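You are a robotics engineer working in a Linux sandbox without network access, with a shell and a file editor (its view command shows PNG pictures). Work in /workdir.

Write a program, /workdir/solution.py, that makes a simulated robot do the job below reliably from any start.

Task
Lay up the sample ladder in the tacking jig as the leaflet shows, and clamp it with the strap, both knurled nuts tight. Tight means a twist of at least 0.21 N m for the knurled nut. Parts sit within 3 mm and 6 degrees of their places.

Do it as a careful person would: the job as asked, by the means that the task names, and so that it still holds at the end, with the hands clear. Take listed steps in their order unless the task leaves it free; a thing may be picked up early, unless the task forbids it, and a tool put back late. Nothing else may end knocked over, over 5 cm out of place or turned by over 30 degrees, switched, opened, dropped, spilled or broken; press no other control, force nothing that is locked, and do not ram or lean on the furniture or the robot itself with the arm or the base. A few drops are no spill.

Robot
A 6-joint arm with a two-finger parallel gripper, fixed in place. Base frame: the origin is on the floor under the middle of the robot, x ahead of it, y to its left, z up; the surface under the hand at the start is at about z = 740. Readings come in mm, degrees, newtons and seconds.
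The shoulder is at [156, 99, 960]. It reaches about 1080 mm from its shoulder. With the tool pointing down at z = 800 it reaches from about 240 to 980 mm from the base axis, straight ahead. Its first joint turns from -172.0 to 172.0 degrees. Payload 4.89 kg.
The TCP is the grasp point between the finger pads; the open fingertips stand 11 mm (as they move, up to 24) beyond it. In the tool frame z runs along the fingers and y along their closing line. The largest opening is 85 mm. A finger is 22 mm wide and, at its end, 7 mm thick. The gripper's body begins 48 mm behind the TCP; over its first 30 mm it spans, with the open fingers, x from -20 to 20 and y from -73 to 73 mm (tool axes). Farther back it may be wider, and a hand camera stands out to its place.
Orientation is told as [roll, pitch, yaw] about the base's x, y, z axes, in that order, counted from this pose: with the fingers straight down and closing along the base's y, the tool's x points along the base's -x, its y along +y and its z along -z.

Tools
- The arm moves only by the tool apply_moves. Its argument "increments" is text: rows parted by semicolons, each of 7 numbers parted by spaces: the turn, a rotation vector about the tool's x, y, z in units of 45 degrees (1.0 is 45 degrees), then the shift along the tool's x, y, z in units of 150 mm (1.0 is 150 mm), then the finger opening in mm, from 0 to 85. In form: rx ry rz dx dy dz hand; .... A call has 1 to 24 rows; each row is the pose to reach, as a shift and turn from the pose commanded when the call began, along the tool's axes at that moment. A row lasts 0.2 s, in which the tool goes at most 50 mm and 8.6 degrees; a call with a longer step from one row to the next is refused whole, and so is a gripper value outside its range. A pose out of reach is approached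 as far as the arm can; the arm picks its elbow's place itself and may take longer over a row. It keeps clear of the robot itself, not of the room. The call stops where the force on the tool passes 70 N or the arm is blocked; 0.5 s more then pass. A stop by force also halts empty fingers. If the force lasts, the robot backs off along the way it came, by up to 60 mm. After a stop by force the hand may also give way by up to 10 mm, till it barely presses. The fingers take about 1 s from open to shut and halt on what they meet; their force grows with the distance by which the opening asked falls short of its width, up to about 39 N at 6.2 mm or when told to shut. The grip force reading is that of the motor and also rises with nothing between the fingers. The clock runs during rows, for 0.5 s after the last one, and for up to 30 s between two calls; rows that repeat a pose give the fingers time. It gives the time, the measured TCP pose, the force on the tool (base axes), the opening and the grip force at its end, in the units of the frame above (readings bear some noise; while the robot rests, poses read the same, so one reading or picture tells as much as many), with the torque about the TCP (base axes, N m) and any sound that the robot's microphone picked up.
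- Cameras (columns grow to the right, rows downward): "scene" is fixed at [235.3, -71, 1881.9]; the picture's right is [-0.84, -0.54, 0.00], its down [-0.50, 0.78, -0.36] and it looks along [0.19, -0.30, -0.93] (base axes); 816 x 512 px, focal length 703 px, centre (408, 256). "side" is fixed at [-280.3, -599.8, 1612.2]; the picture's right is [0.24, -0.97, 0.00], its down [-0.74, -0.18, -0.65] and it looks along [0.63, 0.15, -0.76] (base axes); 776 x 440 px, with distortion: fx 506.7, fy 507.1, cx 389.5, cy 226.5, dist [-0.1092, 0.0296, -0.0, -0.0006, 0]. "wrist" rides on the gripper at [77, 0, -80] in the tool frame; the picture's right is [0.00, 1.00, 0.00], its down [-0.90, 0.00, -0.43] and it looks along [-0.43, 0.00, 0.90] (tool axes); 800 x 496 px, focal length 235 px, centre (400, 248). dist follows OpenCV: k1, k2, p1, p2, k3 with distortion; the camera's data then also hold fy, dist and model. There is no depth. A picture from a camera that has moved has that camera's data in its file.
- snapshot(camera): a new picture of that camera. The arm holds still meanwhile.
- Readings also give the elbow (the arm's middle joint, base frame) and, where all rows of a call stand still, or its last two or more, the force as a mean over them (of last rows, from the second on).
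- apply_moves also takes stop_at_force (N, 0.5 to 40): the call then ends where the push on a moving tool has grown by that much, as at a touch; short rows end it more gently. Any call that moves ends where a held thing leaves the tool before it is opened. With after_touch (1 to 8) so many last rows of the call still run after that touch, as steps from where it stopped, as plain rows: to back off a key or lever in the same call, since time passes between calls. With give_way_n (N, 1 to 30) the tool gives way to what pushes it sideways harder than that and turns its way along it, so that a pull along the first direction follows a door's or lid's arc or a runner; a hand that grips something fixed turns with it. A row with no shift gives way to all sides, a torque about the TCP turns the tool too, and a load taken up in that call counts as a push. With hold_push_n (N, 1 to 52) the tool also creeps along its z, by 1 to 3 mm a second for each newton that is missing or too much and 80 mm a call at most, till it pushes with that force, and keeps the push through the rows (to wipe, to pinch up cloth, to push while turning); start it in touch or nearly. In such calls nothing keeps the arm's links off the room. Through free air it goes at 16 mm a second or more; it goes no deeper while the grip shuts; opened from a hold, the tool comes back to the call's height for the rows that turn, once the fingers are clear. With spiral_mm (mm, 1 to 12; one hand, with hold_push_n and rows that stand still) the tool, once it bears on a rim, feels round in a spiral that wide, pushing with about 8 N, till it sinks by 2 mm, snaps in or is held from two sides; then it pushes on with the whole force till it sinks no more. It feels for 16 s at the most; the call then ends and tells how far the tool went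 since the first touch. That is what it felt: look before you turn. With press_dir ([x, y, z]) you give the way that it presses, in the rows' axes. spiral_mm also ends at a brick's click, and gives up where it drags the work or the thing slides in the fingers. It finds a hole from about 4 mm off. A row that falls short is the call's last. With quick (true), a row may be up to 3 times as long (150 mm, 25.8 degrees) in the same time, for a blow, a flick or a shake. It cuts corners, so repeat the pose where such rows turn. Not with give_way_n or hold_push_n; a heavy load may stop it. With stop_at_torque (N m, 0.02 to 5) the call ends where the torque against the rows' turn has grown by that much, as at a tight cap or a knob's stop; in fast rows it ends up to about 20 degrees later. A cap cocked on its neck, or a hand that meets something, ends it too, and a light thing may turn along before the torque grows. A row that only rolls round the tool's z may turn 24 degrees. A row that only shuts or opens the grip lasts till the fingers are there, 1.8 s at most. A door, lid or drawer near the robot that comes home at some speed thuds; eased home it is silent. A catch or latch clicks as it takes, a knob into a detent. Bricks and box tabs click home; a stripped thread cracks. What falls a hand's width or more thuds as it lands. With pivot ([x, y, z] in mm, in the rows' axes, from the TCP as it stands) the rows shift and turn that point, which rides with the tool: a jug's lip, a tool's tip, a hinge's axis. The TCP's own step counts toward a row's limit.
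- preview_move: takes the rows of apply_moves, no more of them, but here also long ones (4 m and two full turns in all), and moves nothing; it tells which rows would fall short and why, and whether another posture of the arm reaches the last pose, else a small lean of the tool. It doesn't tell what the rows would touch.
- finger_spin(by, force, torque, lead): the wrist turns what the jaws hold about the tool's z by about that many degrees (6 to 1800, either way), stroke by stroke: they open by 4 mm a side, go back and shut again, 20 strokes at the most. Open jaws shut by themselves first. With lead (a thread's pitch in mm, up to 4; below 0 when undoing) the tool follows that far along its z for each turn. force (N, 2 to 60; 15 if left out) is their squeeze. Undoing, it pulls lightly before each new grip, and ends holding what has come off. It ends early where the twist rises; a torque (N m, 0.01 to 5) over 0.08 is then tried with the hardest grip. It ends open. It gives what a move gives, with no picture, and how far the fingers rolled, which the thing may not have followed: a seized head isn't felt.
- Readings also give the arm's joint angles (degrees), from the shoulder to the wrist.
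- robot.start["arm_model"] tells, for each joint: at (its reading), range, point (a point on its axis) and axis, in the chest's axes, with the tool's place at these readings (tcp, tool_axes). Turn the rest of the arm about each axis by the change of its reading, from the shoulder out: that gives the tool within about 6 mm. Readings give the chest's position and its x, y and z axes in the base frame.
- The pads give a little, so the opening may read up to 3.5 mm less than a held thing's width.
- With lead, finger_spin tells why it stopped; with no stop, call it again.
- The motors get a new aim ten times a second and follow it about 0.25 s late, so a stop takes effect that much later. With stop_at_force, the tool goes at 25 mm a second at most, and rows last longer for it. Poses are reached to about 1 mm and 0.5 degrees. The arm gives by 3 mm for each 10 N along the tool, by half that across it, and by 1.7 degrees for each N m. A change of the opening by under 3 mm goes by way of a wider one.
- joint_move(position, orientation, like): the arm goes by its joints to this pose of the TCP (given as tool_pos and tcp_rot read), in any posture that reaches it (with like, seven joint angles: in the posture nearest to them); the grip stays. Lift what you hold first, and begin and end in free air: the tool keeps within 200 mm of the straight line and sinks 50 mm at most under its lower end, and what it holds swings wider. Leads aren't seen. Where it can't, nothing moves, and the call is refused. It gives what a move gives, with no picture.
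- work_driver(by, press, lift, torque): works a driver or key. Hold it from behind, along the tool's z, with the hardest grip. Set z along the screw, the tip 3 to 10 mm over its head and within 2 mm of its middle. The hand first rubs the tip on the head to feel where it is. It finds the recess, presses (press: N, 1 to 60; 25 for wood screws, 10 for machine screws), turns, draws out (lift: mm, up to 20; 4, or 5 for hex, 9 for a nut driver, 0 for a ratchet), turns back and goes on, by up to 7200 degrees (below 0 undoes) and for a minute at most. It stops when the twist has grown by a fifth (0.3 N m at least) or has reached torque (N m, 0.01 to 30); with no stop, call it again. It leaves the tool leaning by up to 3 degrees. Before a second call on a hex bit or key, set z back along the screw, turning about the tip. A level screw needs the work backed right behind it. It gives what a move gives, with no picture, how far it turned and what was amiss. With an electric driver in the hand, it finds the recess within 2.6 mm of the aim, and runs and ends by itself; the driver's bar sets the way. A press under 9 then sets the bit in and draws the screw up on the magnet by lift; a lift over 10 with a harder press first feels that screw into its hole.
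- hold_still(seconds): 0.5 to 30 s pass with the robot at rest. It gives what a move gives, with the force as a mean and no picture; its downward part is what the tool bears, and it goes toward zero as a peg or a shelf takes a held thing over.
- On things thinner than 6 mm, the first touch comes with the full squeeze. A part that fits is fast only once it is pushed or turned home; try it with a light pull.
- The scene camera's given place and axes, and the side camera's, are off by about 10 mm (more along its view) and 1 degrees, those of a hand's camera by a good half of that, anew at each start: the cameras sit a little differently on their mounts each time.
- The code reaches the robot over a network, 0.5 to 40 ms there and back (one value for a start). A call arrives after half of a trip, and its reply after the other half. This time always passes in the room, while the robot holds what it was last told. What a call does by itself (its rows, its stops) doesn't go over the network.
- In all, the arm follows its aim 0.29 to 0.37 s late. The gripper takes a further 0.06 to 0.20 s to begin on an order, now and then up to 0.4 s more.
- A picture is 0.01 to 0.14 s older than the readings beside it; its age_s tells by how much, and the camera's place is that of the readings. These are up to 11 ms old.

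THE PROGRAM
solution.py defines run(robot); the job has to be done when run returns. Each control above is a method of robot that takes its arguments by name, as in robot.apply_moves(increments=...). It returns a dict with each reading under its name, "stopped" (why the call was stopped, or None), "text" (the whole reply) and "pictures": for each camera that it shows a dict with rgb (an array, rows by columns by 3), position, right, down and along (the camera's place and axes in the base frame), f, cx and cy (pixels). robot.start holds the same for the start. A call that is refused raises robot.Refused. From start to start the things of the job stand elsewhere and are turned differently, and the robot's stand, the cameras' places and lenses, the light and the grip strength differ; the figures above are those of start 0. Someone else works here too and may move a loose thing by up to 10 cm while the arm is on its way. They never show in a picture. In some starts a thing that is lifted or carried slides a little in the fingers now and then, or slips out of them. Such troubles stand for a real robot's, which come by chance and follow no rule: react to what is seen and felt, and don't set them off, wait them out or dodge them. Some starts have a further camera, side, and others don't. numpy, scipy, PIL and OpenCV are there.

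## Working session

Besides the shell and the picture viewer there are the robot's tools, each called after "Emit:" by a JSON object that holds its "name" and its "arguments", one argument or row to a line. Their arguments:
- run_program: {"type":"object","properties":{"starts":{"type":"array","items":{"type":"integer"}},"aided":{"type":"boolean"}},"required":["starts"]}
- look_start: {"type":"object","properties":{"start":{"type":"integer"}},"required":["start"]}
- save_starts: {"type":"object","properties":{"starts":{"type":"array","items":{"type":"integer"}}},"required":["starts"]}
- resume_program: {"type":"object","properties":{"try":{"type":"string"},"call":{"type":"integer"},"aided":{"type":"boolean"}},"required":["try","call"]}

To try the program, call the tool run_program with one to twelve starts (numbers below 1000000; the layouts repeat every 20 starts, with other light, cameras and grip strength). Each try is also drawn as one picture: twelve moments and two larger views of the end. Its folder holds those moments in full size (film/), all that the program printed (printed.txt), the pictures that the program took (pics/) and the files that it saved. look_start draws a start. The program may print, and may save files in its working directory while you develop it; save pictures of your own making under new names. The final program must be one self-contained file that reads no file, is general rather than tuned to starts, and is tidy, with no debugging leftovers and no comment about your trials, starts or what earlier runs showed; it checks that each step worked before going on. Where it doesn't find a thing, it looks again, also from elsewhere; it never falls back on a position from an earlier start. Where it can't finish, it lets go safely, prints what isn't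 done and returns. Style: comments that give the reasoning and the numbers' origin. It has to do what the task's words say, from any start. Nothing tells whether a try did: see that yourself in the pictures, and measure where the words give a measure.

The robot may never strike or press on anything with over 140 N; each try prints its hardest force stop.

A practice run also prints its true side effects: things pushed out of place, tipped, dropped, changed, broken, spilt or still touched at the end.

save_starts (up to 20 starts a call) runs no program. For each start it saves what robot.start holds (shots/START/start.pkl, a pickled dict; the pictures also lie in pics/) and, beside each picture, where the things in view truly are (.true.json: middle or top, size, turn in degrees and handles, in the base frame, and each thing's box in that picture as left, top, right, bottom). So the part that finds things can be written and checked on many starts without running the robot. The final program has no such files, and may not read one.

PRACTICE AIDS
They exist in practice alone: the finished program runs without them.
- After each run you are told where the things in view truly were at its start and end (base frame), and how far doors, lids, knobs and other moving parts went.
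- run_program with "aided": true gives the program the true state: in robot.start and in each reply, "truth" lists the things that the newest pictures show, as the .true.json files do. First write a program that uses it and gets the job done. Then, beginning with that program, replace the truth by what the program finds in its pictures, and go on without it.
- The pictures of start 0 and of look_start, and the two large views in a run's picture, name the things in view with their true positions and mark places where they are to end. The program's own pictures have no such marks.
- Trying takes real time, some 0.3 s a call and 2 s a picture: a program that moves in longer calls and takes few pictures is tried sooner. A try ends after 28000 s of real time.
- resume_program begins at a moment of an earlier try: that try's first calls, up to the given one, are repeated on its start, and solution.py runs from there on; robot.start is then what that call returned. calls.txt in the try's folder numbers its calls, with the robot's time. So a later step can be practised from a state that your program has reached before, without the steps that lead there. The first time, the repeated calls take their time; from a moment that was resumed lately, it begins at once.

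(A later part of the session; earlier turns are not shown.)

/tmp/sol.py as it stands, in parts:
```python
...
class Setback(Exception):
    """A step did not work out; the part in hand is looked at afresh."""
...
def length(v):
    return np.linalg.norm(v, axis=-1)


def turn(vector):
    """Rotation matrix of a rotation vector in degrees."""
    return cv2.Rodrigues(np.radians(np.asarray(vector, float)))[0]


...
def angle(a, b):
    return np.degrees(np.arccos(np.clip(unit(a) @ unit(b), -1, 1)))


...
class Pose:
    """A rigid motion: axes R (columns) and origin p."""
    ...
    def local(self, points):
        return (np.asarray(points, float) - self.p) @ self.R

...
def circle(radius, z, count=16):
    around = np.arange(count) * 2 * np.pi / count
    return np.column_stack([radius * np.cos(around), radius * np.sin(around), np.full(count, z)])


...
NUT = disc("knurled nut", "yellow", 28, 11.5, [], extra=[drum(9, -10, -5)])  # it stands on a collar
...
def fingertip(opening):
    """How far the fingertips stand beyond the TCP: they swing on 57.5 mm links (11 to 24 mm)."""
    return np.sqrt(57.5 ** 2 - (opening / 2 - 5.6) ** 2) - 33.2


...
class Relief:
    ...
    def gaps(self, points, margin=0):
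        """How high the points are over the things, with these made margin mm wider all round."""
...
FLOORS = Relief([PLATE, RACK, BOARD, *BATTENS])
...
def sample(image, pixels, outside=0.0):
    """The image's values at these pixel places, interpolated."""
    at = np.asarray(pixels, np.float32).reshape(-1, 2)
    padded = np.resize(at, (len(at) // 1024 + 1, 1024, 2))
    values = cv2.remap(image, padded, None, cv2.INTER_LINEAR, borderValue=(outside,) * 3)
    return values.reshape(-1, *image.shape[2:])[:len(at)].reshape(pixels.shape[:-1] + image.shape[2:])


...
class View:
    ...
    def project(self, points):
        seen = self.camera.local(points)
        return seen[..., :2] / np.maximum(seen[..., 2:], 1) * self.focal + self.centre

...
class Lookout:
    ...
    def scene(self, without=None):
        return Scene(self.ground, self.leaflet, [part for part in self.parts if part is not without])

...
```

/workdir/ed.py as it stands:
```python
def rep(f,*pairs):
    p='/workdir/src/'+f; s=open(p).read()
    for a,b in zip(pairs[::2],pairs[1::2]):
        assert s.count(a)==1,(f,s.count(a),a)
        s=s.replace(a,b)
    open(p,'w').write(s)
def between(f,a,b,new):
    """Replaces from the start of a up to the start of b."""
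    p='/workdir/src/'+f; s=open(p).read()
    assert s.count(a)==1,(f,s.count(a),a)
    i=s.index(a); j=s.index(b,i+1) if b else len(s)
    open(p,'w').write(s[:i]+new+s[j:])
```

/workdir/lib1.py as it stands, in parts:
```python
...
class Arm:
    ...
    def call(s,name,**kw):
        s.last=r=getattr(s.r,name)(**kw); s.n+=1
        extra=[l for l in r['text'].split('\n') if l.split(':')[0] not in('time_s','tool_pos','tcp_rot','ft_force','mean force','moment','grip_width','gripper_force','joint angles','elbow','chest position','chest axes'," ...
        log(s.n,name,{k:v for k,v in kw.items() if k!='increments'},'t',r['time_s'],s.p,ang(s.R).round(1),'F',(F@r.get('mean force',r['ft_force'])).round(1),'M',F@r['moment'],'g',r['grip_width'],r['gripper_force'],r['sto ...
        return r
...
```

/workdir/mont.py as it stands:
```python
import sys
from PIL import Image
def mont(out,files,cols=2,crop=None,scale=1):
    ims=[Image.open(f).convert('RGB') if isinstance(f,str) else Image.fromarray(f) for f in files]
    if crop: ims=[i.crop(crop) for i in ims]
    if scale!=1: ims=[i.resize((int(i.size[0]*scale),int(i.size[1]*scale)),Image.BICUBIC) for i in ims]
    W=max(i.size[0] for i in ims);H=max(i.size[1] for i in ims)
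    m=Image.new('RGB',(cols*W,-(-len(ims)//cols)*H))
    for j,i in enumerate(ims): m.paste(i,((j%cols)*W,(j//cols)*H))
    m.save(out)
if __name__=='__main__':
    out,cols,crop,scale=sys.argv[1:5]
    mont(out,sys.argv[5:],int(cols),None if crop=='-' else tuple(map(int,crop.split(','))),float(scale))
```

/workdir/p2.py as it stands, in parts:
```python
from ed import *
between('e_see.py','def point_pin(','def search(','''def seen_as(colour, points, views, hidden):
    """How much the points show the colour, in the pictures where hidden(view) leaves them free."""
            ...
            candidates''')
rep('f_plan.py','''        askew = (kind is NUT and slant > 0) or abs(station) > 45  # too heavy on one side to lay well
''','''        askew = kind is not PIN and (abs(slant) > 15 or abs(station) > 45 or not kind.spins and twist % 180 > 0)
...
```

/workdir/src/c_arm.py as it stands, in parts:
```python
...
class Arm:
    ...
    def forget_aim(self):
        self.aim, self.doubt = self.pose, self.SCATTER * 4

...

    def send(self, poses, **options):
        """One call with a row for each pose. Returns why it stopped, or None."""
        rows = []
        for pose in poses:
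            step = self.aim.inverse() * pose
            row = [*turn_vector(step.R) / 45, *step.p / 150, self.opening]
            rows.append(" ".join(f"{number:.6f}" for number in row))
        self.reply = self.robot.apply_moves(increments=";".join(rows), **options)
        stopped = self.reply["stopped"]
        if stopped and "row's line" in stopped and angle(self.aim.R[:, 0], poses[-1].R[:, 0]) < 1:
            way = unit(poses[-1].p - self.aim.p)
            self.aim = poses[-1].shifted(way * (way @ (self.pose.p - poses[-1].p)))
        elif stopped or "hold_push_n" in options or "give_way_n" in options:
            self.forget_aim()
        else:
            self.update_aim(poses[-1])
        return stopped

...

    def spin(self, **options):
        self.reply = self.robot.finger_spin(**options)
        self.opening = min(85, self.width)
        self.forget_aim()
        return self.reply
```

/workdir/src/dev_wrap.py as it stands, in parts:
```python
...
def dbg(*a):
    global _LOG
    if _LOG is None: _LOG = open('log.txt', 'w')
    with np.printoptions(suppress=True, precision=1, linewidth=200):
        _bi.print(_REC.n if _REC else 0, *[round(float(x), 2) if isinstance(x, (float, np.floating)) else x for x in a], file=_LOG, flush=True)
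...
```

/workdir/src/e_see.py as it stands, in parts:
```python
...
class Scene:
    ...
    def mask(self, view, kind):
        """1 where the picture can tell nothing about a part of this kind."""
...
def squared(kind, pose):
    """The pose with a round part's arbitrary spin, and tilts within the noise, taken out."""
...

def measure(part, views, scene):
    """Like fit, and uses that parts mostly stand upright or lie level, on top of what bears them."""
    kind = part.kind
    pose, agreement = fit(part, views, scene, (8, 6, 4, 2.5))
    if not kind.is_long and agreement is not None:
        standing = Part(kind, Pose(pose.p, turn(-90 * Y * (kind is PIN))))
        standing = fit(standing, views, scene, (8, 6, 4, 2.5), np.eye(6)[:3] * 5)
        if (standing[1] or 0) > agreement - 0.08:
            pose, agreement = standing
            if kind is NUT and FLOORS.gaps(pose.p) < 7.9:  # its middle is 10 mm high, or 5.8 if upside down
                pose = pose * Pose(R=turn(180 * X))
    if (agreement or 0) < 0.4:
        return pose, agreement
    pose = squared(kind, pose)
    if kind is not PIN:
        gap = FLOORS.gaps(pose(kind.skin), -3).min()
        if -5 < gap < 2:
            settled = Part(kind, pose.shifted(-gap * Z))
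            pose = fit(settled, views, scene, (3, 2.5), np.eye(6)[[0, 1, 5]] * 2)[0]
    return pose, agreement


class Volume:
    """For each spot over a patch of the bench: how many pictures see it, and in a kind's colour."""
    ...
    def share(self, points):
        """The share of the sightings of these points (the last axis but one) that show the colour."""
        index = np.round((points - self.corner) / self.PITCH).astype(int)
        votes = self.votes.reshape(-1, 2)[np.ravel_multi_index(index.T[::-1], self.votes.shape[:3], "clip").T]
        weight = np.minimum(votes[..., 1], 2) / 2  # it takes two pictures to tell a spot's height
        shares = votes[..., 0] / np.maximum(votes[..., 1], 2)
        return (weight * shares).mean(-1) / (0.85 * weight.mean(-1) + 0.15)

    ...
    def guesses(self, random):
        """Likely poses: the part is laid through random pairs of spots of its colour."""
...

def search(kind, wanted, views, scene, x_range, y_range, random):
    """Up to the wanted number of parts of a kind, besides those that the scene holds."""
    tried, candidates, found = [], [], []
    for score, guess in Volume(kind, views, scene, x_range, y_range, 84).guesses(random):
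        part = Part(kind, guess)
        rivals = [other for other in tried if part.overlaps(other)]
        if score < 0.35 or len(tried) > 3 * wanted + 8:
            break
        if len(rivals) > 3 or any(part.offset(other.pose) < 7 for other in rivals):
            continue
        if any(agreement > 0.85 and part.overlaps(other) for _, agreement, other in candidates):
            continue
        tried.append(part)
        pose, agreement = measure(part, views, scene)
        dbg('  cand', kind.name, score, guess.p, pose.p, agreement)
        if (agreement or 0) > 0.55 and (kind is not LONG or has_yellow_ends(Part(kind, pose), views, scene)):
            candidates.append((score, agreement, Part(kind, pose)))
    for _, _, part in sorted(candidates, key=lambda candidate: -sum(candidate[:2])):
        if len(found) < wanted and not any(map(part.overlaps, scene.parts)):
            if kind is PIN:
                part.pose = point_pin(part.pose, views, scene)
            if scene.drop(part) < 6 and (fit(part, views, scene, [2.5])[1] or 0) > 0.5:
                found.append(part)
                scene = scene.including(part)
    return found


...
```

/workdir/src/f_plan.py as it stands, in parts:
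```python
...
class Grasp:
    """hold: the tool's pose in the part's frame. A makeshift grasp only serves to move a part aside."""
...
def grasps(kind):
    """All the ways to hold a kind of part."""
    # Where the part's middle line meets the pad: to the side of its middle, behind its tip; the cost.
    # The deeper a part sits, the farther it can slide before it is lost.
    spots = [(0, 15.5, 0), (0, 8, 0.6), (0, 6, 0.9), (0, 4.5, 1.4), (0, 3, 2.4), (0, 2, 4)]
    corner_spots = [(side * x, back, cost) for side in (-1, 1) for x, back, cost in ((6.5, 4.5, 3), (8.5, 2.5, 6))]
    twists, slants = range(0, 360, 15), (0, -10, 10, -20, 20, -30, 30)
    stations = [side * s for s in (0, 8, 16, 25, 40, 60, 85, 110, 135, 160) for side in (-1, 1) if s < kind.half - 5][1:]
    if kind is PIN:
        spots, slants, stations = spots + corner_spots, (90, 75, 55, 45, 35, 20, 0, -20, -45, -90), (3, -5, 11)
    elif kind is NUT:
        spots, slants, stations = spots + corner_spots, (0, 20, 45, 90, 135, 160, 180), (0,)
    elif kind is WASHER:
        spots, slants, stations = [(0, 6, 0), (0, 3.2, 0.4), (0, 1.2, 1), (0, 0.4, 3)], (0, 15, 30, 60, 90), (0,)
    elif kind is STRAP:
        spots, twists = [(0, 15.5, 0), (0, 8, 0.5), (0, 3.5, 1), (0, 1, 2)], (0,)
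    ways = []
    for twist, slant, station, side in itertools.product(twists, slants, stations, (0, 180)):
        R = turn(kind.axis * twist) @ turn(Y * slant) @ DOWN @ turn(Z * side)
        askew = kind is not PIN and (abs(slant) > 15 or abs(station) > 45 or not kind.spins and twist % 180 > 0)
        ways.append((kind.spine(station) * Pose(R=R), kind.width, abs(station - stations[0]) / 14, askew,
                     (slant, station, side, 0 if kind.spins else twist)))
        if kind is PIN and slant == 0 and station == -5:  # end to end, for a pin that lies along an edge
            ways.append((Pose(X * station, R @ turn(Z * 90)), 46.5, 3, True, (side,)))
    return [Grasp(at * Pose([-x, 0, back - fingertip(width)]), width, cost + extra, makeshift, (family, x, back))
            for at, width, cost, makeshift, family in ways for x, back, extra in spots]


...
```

```bash
cd /workdir && cat rr.py off.py t26.py; ls runs
```

```text
"""Replay helpers for whole runs: views placed with the run's own calibration."""
from off import *
def loadrun(run):
    views,R,arm=raw_views(run); cf=f'/workdir/runs/{run}/cal.pkl'
    b,m,tint=pickle.load(open(cf,'rb')) if os.path.exists(cf) else (None,None,None)
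    if b is None:
        tj=true_jig(R); k=[i for i,v in enumerate(views) if v.n<=22][-9:]
        vs=[views[i] for i in k]
        b,m,g=S.calibrate(vs,tj,S.MOUNT,(14,4,2)); tint=S.bench_tint(vs)
        b,m=[(x.p,x.R) for x in (b,m)]
        pickle.dump((b,m,tint),open(cf,'wb'))
    b,m=S.Pose(*b),S.Pose(*m)
    for v in views: v.place(b,m); v.bench_tint=tint
    arm.reframe(b)
    return {v.n:v for v in views},R,arm
def tj_of(arm):
    g=arm.base.inverse().p[:2]; F=S.turn(S.Z*-135)[:2,:2]; k=np.round((g-[484.4,-370.9])@F/50)
    return S.flat(*(np.array([484.4,-370.9])+F@k*50),740,-135).inverse()
def truth(R,n,arm,name=''):
    tj=tj_of(arm)
    return [(t['name'],tj(t['centre']),S.wrap(t['yaw']+135),t['tilt']) for t in R[n][2].get('truth',[]) if name in t['name']]
def calls(R,arm,a,b):
    for n in range(a,min(b+1,len(R))):
        name,kw,r=R[n]
        if 'tool_pos' not in r: print(n,name,r.get('refused','')); continue
        arm.reply=r; P=arm.pose
        o={k:v for k,v in kw.items() if k not in('increments','press_dir')}
        rows=kw['increments'].split(';') if 'increments' in kw else []
        print(n,name[:6],len(rows),o or '',round(r['time_s']),P.p,round(S.yaw_of(P)),S.lean_of(P)[:2],'w',r['grip_width'],'F',r['ft_force'],(r['stopped'] or '')[:90])
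def crop(v,p,half=(100,70),Z=2):
    c=np.round(v.project(np.asarray(p,float))).astype(int); o=c-half
    return cv2.warpAffine(v.rgb,np.array([[Z,0,-Z*o[0]],[0,Z,-Z*o[1]]],float),(int(2*half[0]*Z),int(2*half[1]*Z)),flags=cv2.INTER_CUBIC)
"""Offline helpers: load a run's views, calibrated."""
import pickle, json, glob, os, sys, types, numpy as np, cv2
np.set_printoptions(suppress=True,precision=1,linewidth=200)
from mont import mont
def build(parts='abcdefgh'):
    src=''.join(open(f).read() for f in sorted(glob.glob('/workdir/src/[a-z]_*.py')))
    open('/tmp/sol.py','w').write(src)
    m=types.ModuleType('sol'); m.dbg=lambda *a:None; sys.modules['sol']=m
    exec(compile(src,'/tmp/sol.py','exec'),m.__dict__); return m
S=build()
def recs(run):
    out=[]; f=open(f'/workdir/runs/{run}/rec.pkl','rb')
    while True:
        try: out.append(pickle.load(f))
        except Exception: return out
class FakeRobot: pass
def raw_views(run,only=None):
    R=recs(run); fr=FakeRobot(); fr.start=R[0][2]; arm=S.Arm(fr); views=[]
    files=sorted(glob.glob(f'/workdir/runs/{run}/pics/*_wrist.png'),key=lambda f:int(os.path.basename(f).split('_')[0]))[1:]
    k=0
    for n,(name,kw,r) in enumerate(R):
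        if name=='snapshot' and kw['camera']=='wrist':
            if only is None or only(k,n):
                c=dict(r['pictures']['wrist']); c['rgb']=cv2.imread(files[k])[...,::-1].copy()
                v=S.View(c,arm); v.n=n; v.file=files[k]; v.truth=r.get('truth'); views.append(v)
            k+=1
        elif 'tool_pos' in r: arm.reply=r
    return views,R,arm
def true_jig(R):
    T=[t for _,_,r in R for t in r.get('truth',[]) if 'strap' in t['name']][0]
    g=np.array(T['centre'][:2])-(S.turn(S.Z*-135)@[-404,40,0])[:2]
    F=S.turn(S.Z*-135)[:2,:2]; k=np.round((g-[484.4,-370.9])@F/50)
    return S.flat(*(np.array([484.4,-370.9])+F@k*50),740,-135).inverse()
def load(run):
    views,R,arm=raw_views(run); cf=f'/workdir/runs/{run}/cal.pkl'
    tj=true_jig(R)
    if os.path.exists(cf): b,m=[S.Pose(*x) for x in pickle.load(open(cf,'rb'))]
    else:
        b,m,g=S.calibrate(views[:7],tj,S.MOUNT,(14,4,2))
        near=[v for v in views if S.length(v.place(b,m).tool.p[:2])<330]
        b,m,g2=S.calibrate(near,b,m,(2,))
        e=b*tj.inverse(); print(run,g,g2,e.p.round(2).tolist(),round(S.heading(e.R[:,0]),3))
        pickle.dump([(x.p,x.R) for x in (b,m)],open(cf,'wb'))
    for v in views: v.place(b,m)
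    T={}
    for _,_,r in R:
        for t in r.get('truth',[]): T[t['name'],tuple(t['centre'])]=(t['name'],tj(t['centre']),t['yaw']+135,t['tilt'])
    arm.reframe(b)
    return views,list(T.values()),arm
RUNS=['005_start23','005_start26']+[f'006_start{s}' for s in (1,2,3,5,7,8,9,12,16,17,18,19)]
KINDS={k.name:k for k in vars(S).values() if isinstance(k,S.Kind)}
GROUND=S.Relief(S.WOOD+S.FITTINGS+[S.PLATE]+S.WALL)
def load2(r):
    views,T,arm=load(r); tint=S.bench_tint(views[:7])
    for v in views: v.bench_tint=tint
    P=[S.Part(KINDS[n],S.Pose(p,R)) for n,p,R in pickle.load(open(f'/workdir/runs/{r}/parts.pkl','rb'))]
    return views[1:],T,P[:-1],P[-1],arm
def show_fit(v,part,scene,at=None,half=(30,24),Z=5,reach=2.5):
    c=np.round(v.project(part.pose.p if at is None else part.pose(at))).astype(int); o=c-half
    pts,n=S.visible_outline(v,part,scene); px=v.project(pts); out=[]
    if len(pts): m,d=S.find_edges(v,part.kind.colour,px,n,reach)
    else: m=d=[]
    for src in (v.rgb,np.uint8(np.dstack([v.shows(part.kind.colour)*255]*3))):
        im=cv2.warpAffine(src,np.array([[Z,0,-Z*o[0]],[0,Z,-Z*o[1]]],float),(2*half[0]*Z,2*half[1]*Z),flags=cv2.INTER_CUBIC)
        for p,nn,mm,dd in zip(px,n,m,d):
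            cv2.circle(im,tuple(np.round((p-o)*Z).astype(int).tolist()),1,(0,120,255),-1)
            cv2.circle(im,tuple(np.round((p+nn*mm-o)*Z).astype(int).tolist()),1,(0,255,0) if dd>.3 else (255,0,255),-1)
        out.append(im)
    return np.vstack(out)
from rr import *
def rough(v,pose,side):
    n=pose.R[:,2]*side; inc=S.angle(n,v.camera.p-pose.p)
    if inc>70: return None
    im=np.log(np.float32(v.rgb[...,1])+4)
    rings=np.array([S.sample(im,v.project(pose(S.circle(r,side*5.75,24)))) for r in (7,8,9,10,11,12)])
    return round(inc),round(float(np.median(np.ptp(rings,axis=0))),2)
for run in ('008_start4','008_start0','008_start11','008_start14'):
    V,R,arm=loadrun(run)
    import re
    L=[l for l in open(f'runs/{run}/log.txt') if 'confirm knurled' in l]
    for l in L[:3]+L[-3:]:
        n=int(l.split()[0]); p=[float(x) for x in re.findall(r'\[([^\]]*)\]',l)[1].split()]
        vs=[V[k] for k in sorted(V) if k<=n][-2:]; sc=S.Scene(GROUND,[],[])
        P,a=S.fit(S.Part(S.NUT,S.Pose(p)),vs,sc,(8,6,4,2.5)); P2,a2=S.fit(S.Part(S.NUT,P),vs,sc,(4,4,2.5,2.5))
        P3,a3=S.fit(S.Part(S.NUT,S.Pose(p)),vs,sc,(8,6,4,2.5),np.eye(6)[:3]*5)
        print(run,n,P.p,round(S.angle(P.R[:,2],S.Z)),round(a,2),round(S.angle(P2.R[:,2],S.Z)),round(a2,2),'level',round(a3,2),[rough(v,P,1) for v in vs],[rough(v,P3,1) for v in vs])
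002_start0
003_start0
003_start4
003_start6
004_start0
005_start23
005_start26
006_start1
006_start12
006_start16
006_start17
006_start18
006_start19
006_start2
006_start3
006_start5
006_start7
006_start8
006_start9
007_start0
007_start11
007_start14
007_start4
008_start0
008_start11
008_start14
008_start4
```

View /workdir/start0/pics/000_scene.png

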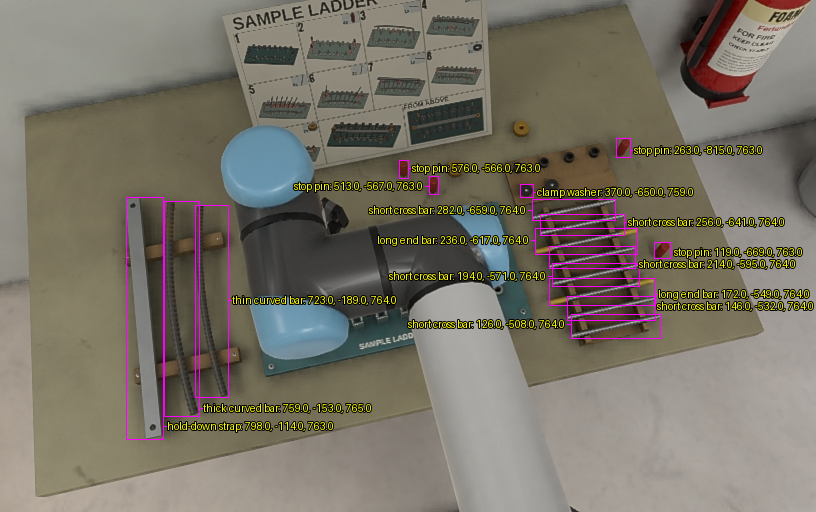

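```bash
cd /workdir && for r in 008_start0 008_start4; do echo == $r; awk '/==== place 17/{f=1} f' runs/$r/log.txt | grep -v cand | cut -c1-200 | head -70; done
```

```text
== 008_start0
510 ==== place 17 knurled nut attempt 1 t 753.7
510 plan knurled nut [166.4 190.1  10. ] True 0.6 ((0, 0, 0, 0), 0, 8) 46 40 [-195.    0.   70.] [(90, 0), (90, 0)]
514 confirm knurled nut [166.4 190.1  10. ] [165.6 189.6  12.1] [ 0.   0.  -0.2] 0.5
514 PRINT Setback with a knurled nut: the knurled nut is not where it was
525 found knurled nut [array([ 98.7, 170.9,  10. ])] missing 0
525 ==== place 17 knurled nut attempt 2 t 767.2
525 plan knurled nut [ 98.7 170.9  10. ] True 0.6 ((0, 0, 0, 0), 0, 8) 46 40 [-195.    0.   70.] [(90, 0), (90, 0)]
529 confirm knurled nut [ 98.7 170.9  10. ] [ 98.8 171.   10. ] [0.  0.  0.2] 1.0
529 plan knurled nut [ 98.8 171.   10. ] True 0.6 ((0, 0, 0, 0), 0, 8) 46 40 [-195.    0.   70.] [(90, 0), (90, 0)]
531 last look [0.2 0.3 0. ] 1.0
534 gripped 29.0 [ 0.7 -0.5  0.7] [ 0.   0.  -0.3]
539   in hand 0 [ 0.  -0.   0.1] [-0. -0. -0.] 1.0
539   in hand 4 [-0.  -0.   0.2] [-0. -0.  0.] 1.0
539   in hand 8 [-0.  -0.   0.2] [ 0. -0.  0.] 1.0
539   in hand 12 [-0.  0. 12.] [0. 0. 0.] 0.0
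539   in hand 16 [-0.  0. 16.] [0. 0. 0.] 0.0
540 over [-0.7  0.3 24.4] [ 0.  -0.1  0. ]
541 lowered [0.2 0.1 7.2] [0.1, -0.2, -0.3] [0.03, -0.04, -0.02] 29.0
542 spiral [0.1 0.1 6.5] stopped in row 3: it sank and bears again, or is held from two sides; the commanded pose is now the measured one
544   in hand 0 [ 0.   0.  -0.5] [ 0. -0.  0.] 0.97
544   in hand 4 [ 0.   0.  -0.5] [ 0. -0.  0.] 0.97
544   in hand 8 [-0.   0.  -0.4] [ 0. -0.  0.] 0.97
544   in hand 12 [ 0.   0.1 12. ] [0. 0. 0.] 0.0
544   in hand 16 [ 0.   0.1 16. ] [0. 0. 0.] 0.0
546 over [-0.4 -0.8 21.9] [ 0.1  0.1 -0.1]
547 lowered [0.1 0.3 6.4] [0.0, -0.5, 0.8] [-0.07, 0.07, 0.0] 29.0
548 spiral [0.1 0.3 6.3] stopped in row 3: it sank and bears again, or is held from two sides; the commanded pose is now the measured one
549 PRINT Setback with a knurled nut: the knurled nut did not go into its place
553 over [ 0.2 -0.4 30.6] [-0.1  0.  -0. ]
554 lowered [ 0.1  0.6 -0.9] [0.1, -0.7, -0.2] [-0.01, -0.05, 0.03] 28.6
568 ==== place 17 knurled nut attempt 3 t 829.6
568 plan knurled nut [306.7 244.2  10. ] True 0.6 ((0, 0, 0, 0), 0, 8) 46 40 [-195.    0.   70.] [(90, 0), (90, 0)]
572 confirm knurled nut [306.7 244.2  10. ] [306.7 244.2  10. ] [ 0.   0.  -0.1] 1.0
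572 plan knurled nut [306.7 244.2  10. ] True 0.6 ((0, 0, 0, 0), 0, 8) 46 40 [-195.    0.   70.] [(90, 0), (90, 0)]
574 last look [0.  0.1 0. ] 1.0
578 gripped 29.7 [-0.3  0.1  0.6] [-0.2 -0.1 -0.1]
584   in hand 0 [ 0.   0.  -0.1] [-0. -0.  0.] 1.0
584   in hand 4 [-0.   0.  -0.1] [ 0. -0.  0.] 1.0
584   in hand 8 [-0.  0. -0.] [ 0. -0. -0.] 1.0
584   in hand 12 [ 0. -0. 12.] [0. 0. 0.] 0.0
584   in hand 16 [ 0. -0. 16.] [0. 0. 0.] 0.0
585 over [ 0.2 -0.2 26.1] [0.  0.1 0. ]
586 lowered [ 0.1 -0.1  7. ] [0.4, 0.2, -1.4] [-0.05, 0.01, 0.01] 29.7
587 spiral [-0.4  0.3  6. ] stopped in row 3: it sank and bears again, or is held from two sides; the commanded pose is now the measured one
588 spun 720.0 None [-195.1   -0.5   88.3]
595 confirm knurled nut [-195.     0.    73.2] [-195.1    0.    75.1] [0. 0. 0.] 0.92
595 ==== place 18 knurled nut attempt 1 t 926.8
595 plan knurled nut [-275.9    0.6    9.2] True 0.67 ((0, 0, 180, 0), 0, 8) 46 40 [195.   0.  70.] [(120, 1), (105, 0)]
599 confirm knurled nut [-275.9    0.6    9.2] [-276.     0.6   10. ] [-0.5 -0.2  0.6] 1.0
599 plan knurled nut [-276.     0.6   10. ] True 0.6 ((0, 0, 0, 0), 0, 8) 46 40 [195.   0.  70.] [(90, 0), (90, 0)]
601 last look [0.1 0.3 0. ] 1.0
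605 gripped 28.7 [ 0.   0.8 -0.9] [ 0.1 -0.  -0. ]
611   in hand 0 [ 0.   0.  -0.2] [ 0. -0. -0.] 1.0
611   in hand 4 [-0.   0.  -0.2] [ 0. -0.  0.] 1.0
611   in hand 8 [-0.   0.  -0.2] [-0. -0.  0.] 1.0
611   in hand 12 [ 0.  0. 12.] [0. 0. 0.] 0.0
611   in hand 16 [ 0.   0.1 16. ] [0. 0. 0.] 0.0
612 over [ 0.4  0.9 25.9] [ 0.  -0.2  0. ]
613 lowered [0.1 1.2 6.8] [-0.3, -0.2, 0.2] [0.0, -0.02, 0.0] 28.7
614 spiral [0.2 1.2 6.7] stopped in row 3: it sank and bears again, or is held from two sides; the commanded pose is now the measured one
616   in hand 0 [0.1 0.  0.8] [ 0. -0.  0.] 0.95
616   in hand 4 [0.  0.  0.8] [ 0. -0. -0.] 0.95
616   in hand 8 [0.  0.  0.8] [ 0. -0.  0.] 0.95
616   in hand 12 [-0.   0.   0.9] [ 0. -0.  0.] 0.95
616   in hand 16 [ 0.1  0.  16. ] [0. 0. 0.] 0.0
617 over [-0.1  0.1 22.5] [-0.1  0.1  0.1]
618 lowered [0.3 0.1 7.3] [1.6, 0.5, -3.7] [0.02, 0.03, -0.04] 28.7
619 spiral [ 0.4 -0.2  7.2] stopped in row 3: it sank and bears again, or is held from two sides; the commanded pose is now the measured one
620 PRINT Setback with a knurled nut: the knurled nut did not go into its place
624 over [ 0.   0.  18.9] [0. 0. 0.]
== 008_start4
509 ==== place 17 knurled nut attempt 1 t 734.3
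509 plan knurled nut [ 186.4 -159.3   10. ] True 0.6 ((0, 0, 0, 0), 0, 8) 46 40 [-195.    0.   70.] [(90, 0), (90, 0)]
513 confirm knurled nut [ 186.4 -159.3   10. ] [ 186.1 -159.2   10. ] [ 0.   0.  -0.1] 1.0
513 plan knurled nut [ 186.1 -159.2   10. ] True 0.6 ((0, 0, 0, 0), 0, 8) 46 40 [-195.    0.   70.] [(90, 0), (90, 0)]
515 last look [-0.1 -0.   0. ] 1.0
519 gripped 29.7 [-0.8  1.9 -0.3] [-0.1 -0.2 -0.2]
525   in hand 0 [ 0.  -0.1 -0.1] [-0. -0. -0.] 0.97
525   in hand 4 [-0.  -0.1 -0.1] [ 0. -0.  0.] 0.97
525   in hand 8 [-0.  -0.1 -0. ] [ 0. -0.  0.] 0.97
525   in hand 12 [ 0.1  0.1 12. ] [0. 0. 0.] 0.0
525   in hand 16 [ 0.1  0.1 16. ] [0. 0. 0.] 0.0
526 over [-0.7  0.2 25.5] [ 0.1 -0.3 -0.2]
527 lowered [-0.2 -0.9  7.2] [0.5, 0.7, -0.7] [0.03, 0.03, -0.02] 29.7
528 spiral [-0.3 -0.7  6. ] None
529 spun 720.0 None [-195.5    0.3   90.7]
536 confirm knurled nut [-195.     0.    74.7] [-195.     0.4   75. ] [0. 0. 0.] 0.98
536 ==== place 18 knurled nut attempt 1 t 840.2
536 plan knurled nut [474.9 222.3  10. ] False 7.76 ((20, 0, 180, 0), 0, 4.5) 46 40 [456.  48.  10.] [(90, 20), (90, 20)]
540 confirm knurled nut [474.9 222.3  10. ] [474.5 222.2  10. ] [ 0.   0.  -0.1] 1.0
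540 plan knurled nut [474.5 222.2  10. ] False 7.75 ((20, 0, 180, 0), 0, 4.5) 46 40 [456.  48.  10.] [(90, 20), (90, 20)]
542 last look [0.3 0.  0. ] 0.98
545 gripped 29.8 [-0.9 -0.2 -0.5] [-0.1 -0.1 -0.1]
547 PRINT Setback with a knurled nut: stopped in row 9: the held thing left the tool; the commanded pose is now the measured one
559 found knurled nut [array([473. , 181.8,  10. ])] missing 0
559 ==== place 18 knurled nut attempt 2 t 868.9
559 plan knurled nut [473.  181.8  10. ] True 0.63 ((0, 0, 180, 0), 0, 8) 46 40 [195.   0.  70.] [(45, 0), (45, 0)]
563 confirm knurled nut [473.  181.8  10. ] [473.  181.5  10. ] [ 0.   0.  -0.4] 1.0
563 plan knurled nut [473.  181.5  10. ] True 0.63 ((0, 0, 0, 0), 0, 8) 46 40 [195.   0.  70.] [(45, 0), (45, 0)]
565 last look [0.1 0.1 0. ] 1.0
569 gripped 29.6 [ 0.1 -0.6  0. ] [ 0.2 -0.1 -0.1]
574   in hand 0 [ 0.  -0.  -0.5] [ 0. -0.  0.] 1.0
574   in hand 4 [ 0.  -0.  -0.4] [ 0. -0. -0.] 0.97
574   in hand 8 [-0.  -0.  -0.4] [ 0. -0. -0.] 0.97
574   in hand 12 [ 0.   0.  11.2] [ 0. -0.  0.] 0.05
574   in hand 16 [ 0.   0.  11.4] [-0. -0. -0.] 0.05
575 over [-0.5  0.4 25. ] [-0.1 -0.1  0. ]
576 lowered [0.2 0.5 7.3] [1.1, 0.1, 0.6] [-0.02, 0.04, -0.04] 29.0
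577 spiral [0.1 0.5 7.1] stopped in row 3: it sank and bears again, or is held from two sides; the commanded pose is now the measured one
579   in hand 0 [ 0.  -0.1  0.1] [ 0. -0. -0.] 1.0
579   in hand 4 [ 0.  -0.1  0.1] [-0. -0.  0.] 1.0
579   in hand 8 [ 0.  -0.1  0.2] [-0. -0. -0.] 1.0
579   in hand 12 [ 0.1 -0.  11.7] [-0. -0. -0.] 0.03
579   in hand 16 [ 0.1 -0.  12.3] [ 0. -0. -0.] 0.03
581 over [ 0.   0.3 23. ] [-0.1  0.   0. ]
582 lowered [0.2 0.3 7. ] [-0.1, 0.1, 0.5] [-0.03, -0.05, 0.01] 29.0
583 spiral [0.2 0.2 6.9] stopped in row 3: it sank and bears again, or is held from two sides; the commanded pose is now the measured one
584 PRINT Setback with a knurled nut: the knurled nut did not go into its place
588 over [ 0.7 -0.  27.8] [-0.  0. -0.]
589 lowered [-0.4 -0.3 -0.1] [0.3, 0.7, 0.2] [-0.03, 0.0, -0.02] 29.0
603 ==== place 18 knurled nut attempt 3 t 933.5
603 plan knurled nut [191.6 155.7  10. ] True 0.66 ((0, 0, 180, 0), 0, 8) 46 40 [195.   0.  70.] [(59, 1), (90, 0)]
607 confirm knurled nut [191.6 155.7  10. ] [191.5 155.1  10. ] [-0.4  0.3  0.9] 1.0
607 plan knurled nut [191.5 155.1  10. ] True 0.6 ((0, 0, 0, 0), 0, 8) 46 40 [195.   0.  70.] [(90, 0), (90, 0)]
609 last look [-0.1  0.2  0. ] 1.0
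612 gripped 30.1 [-0.  -0.3  1.1] [ 0.3 -0.1 -0.3]
614 PRINT Setback with a knurled nut: stopped in row 11: the held thing left the tool; the commanded pose is now the measured one
626 found knurled nut [array([255.1,  88.5,  13.8])] missing 0
626 ==== place 18 knurled nut attempt 4 t 957.8
626 plan knurled nut [255.1  88.5  13.8] True 1.01 ((0, 0, 0, 0), 0, 8) 40 40 [195.   0.  70.] [(60, 0), (60, 0)]
630 confirm knurled nut [255.1  88.5  13.8] [254.4  88.2  13.8] [0.  0.  0.1] 0.74
630 plan knurled nut [254.4  88.2  13.8] True 1.03 ((0, 0, 180, 0), 0, 8) 40 40 [195.   0.  70.] [(45, 0), (45, 0)]
632 last look [ 0.8 -0.3 -0. ] 0.72
635 gripped 31.0 [ 0.   0.6 -1. ] [ 0.2 -0.1  0.3]
639   in hand 0 [ 0.  -0.1  0.2] [ 0. -0. -0.] 0.74
639   in hand 4 [-0.  -0.1  0.4] [-0. -0. -0.] 0.74
639   in hand 8 [-0.   0.   0.7] [-0. -0.  0.] 0.65
639   in hand 12 [-0.1  0.   0.9] [ 0. -0.  0.] 0.72
639   in hand 16 [ 0.   0.1 16.4] [0. 0. 0.] 0.02
640 over [-0.1  0.2 25.6] [-0.1 -0.1 -0.3]
641 lowered [ 0.9 -0.2  9. ] [-0.3, 0.1, 0.1] [0.02, -0.01, -0.02] 31.0
```

```bash
cd /workdir && cp -r src bak/src2 && cat > /tmp/e1.py <<'EOF'
from ed import *
rep('c_arm.py',
'''        self.reply = self.robot.apply_moves(increments=";".join(rows), **options)
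        stopped = self.reply["stopped"]
''','''        stopped = self.call(self.robot.apply_moves, increments=";".join(rows), **options)
''',
'''    def send(self, poses, **options):
''','''    def call(self, control, **arguments):
        try:
            self.reply = control(**arguments)
        except self.robot.Refused as refusal:
            raise Setback(refusal) from refusal
        return self.reply["stopped"]

    def send(self, poses, **options):
''')
between('c_arm.py','    def spin(self',None,'''    def spin(self, **options):
        """Turns what is between the fingers; true if the twist rose to the torque asked for."""
        stopped = self.call(self.robot.finger_spin, **options)
        self.opening = min(85, self.width)
        self.forget_aim()
        dbg('spun', options, self.reply.get('fingers rolled'), stopped, self.pose.p, self.width)
        return "torque asked" in (stopped or "")
''')
rep('e_see.py',
'''            if kind is NUT and FLOORS.gaps(pose.p) < 7.9:  # its middle is 10 mm high, or 5.8 if upside down
                pose = pose * Pose(R=turn(180 * X))
    if (agreement or 0) < 0.4:
        return pose, agreement
    pose = squared(kind, pose)
''','''    if (agreement or 0) < 0.4:
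        return pose, agreement
    pose = squared(kind, face_nut(pose, views, scene) if kind is NUT else pose)
''',
'''def measure(part, views, scene):
''','''def face_nut(pose, views, scene):
    """The nut's pose with its collar on the right side.

    Along a radius the brightness varies by under 5 % on its plain face, and by over 24 % round the collar.
    """
    evidence = 0
    for view in views:
        sight = pose.local(view.camera.p)
        side = np.sign(sight[2])
        rings = view.project(pose([circle(radius, side * 5.75, 24) for radius in range(7, 13)]))
        if angle(sight, side * Z) < 70 and sample(scene.mask(view, NUT), rings, 1).max() == 0:
            unevenness = np.median(np.ptp(np.log(sample(np.float32(view.rgb[..., 1]), rings) + 4), axis=0))
            evidence += side * max(0.13 - unevenness, -0.13) / length(sight) ** 4  # far pictures are blurred
    return pose if evidence >= 0 else pose * Pose(R=turn(180 * X))


def measure(part, views, scene):
''',
'''def search(kind, wanted, views, scene, x_range, y_range, random):
    """Up to the wanted number of parts of a kind, besides those that the scene holds."""
    tried, candidates, found = [], [], []
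    for score, guess in Volume(kind, views, scene, x_range, y_range, 84).guesses(random):
''','''def search(kind, wanted, views, scene, x_range, y_range, random, hints=()):
    """Up to the wanted number of parts of a kind, besides those that the scene holds.

    The hints are poses that are worth a look in any case.
    """
    tried, candidates, found = [], [], []
    volume = Volume(kind, views, scene, x_range, y_range, 84)
    hints = [(volume.share(pose(kind.core)), pose) for pose in hints]
    for score, guess in [hint for hint in hints if hint[0] > 0.35] + volume.guesses(random):
''')
rep('f_plan.py',
'''(0, 20, 45, 90, 135, 160, 180), (0,)''','''(0, 20, 35, 55, 90, 125, 145, 180), (0,)''',
'''        spots, slants, stations = [(0, 6, 0), (0, 3.2, 0.4), (0, 1.2, 1), (0, 0.4, 3)], (0, 15, 30, 60, 90), (0,)
''','''        spots = [(0, 6, 0), (0, 3.2, 0.4), (0, 1.2, 1), (-6, 1.2, 2), (6, 1.2, 2), (0, 0.4, 3)]
        slants, stations = (0, 15, 30, 60, 90), (0,)
''',
'''    return [Grasp(at * Pose([-x, 0, back - fingertip(width)]), width, cost + extra, makeshift, (family, x, back))
''','''    return [Grasp(at * Pose([-x, 0, back - fingertip(width)]), width, cost + extra,
                  makeshift or kind is NUT and x != 0, (family, x, back))  # a nut is spun about the tool's axis
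''')
EOF
python3 /tmp/e1.py 2>&1 || PYTHONPATH=/workdir python3 /tmp/e1.py; cat t13.py; cat t17.py
```

```text
from off import *
import time,sys
rnd=np.random.default_rng(0)
ground=S.Relief(S.WOOD+S.FITTINGS+[S.PLATE]+S.WALL)
half=sys.argv.pop() if sys.argv[-1] in "01" else None
if half: RUNS=RUNS[int(half)::2]
verbose=len(sys.argv)>1
if verbose: S.dbg=lambda *a:print(*[round(float(x),2) if isinstance(x,(float,np.floating)) else x for x in a])
for r in sys.argv[1:] or RUNS:
    views,T,arm=load(r); tint=S.bench_tint(views[:7])
    for v in views: v.bench_tint=tint
    views=views[1:]
    t=time.time(); lf=S.find_leaflet(views,S.Scene(ground,[],[]),rnd); parts=[]; out=''
    for kind,n,key in((S.PIN,4,'pin'),(S.STRAP,1,'strap'),(S.THICK,1,'thick'),(S.THIN,1,'thin'),(S.LONG,2,'long'),(S.SHORT,6,'short'),(S.NUT,2,'nut'),(S.WASHER,2,'washer')):
        f=S.search(kind,n,views,S.Scene(ground,lf.pieces,parts),S.BENCH_X,S.BENCH_Y,rnd); parts=parts+f
        c=(kind.skin.min(0)+kind.skin.max(0))/2
        E=[min([S.length(p.pose(c)-x[1]) for p in f]+[99]) for x in T if key in x[0]]
        out+=' %s %d%s %.1f'%(key,len(f),'!!' if len(f)<n else '',max(E+[0]))
        if key=='nut': out+=str([round(p.pose.p[2],1).item() for p in f])
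    print(r,out,round(time.time()-t,1))
    pickle.dump([(p.kind.name,p.pose.p,p.pose.R) for p in parts+[lf]],open(f'runs/{r}/parts.pkl','wb'))
from off import *
import time
S.dbg=lambda *a:print(*[round(float(x),2) if isinstance(x,(float,np.floating)) else x for x in a])
def mkjob(r):
    views,T,parts,lf,arm=load2(r)
    j=S.Job(arm.robot); j.arm=arm; j.leaflet=lf.pieces; j.ground=S.Relief([lf.pose(p) for p in S.LEAFLET_STEPS],j.ground)
    j.parts=[S.Part(p.kind,S.squared(p.kind,p.pose)) for p in parts]; return j
if __name__=='__main__':
  for r in sys.argv[1:] or RUNS:
    j=mkjob(r); print('==',r); out=[]; S.dbg=lambda *a:out.append(a)
    for kind,pose in S.PLACES:
        c=[p for p in j.loose() if p.kind is kind]
        if not c: continue
        p=min(c,key=lambda p:S.length(p.pose.p-pose.p)); t=time.time()
        ob=j.lying_on(p,3)+[o for o in j.lying_on(S.Part(kind,pose),-9) if o is not p]
        if ob: print('  obstacle',kind.name,[o.kind.name for o in ob])
        try:
            plan,d=j.plan_for(p,pose)
            if plan.cost>2.5 or not d or len(sys.argv)>1: print('  ',*[round(float(x),2) if isinstance(x,(float,np.floating)) else x for x in out[-1][1:]],round(time.time()-t,1))
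        except S.Setback as e: print('  ',e,p.pose.p,round(time.time()-t,1))
        p.pose=pose
```

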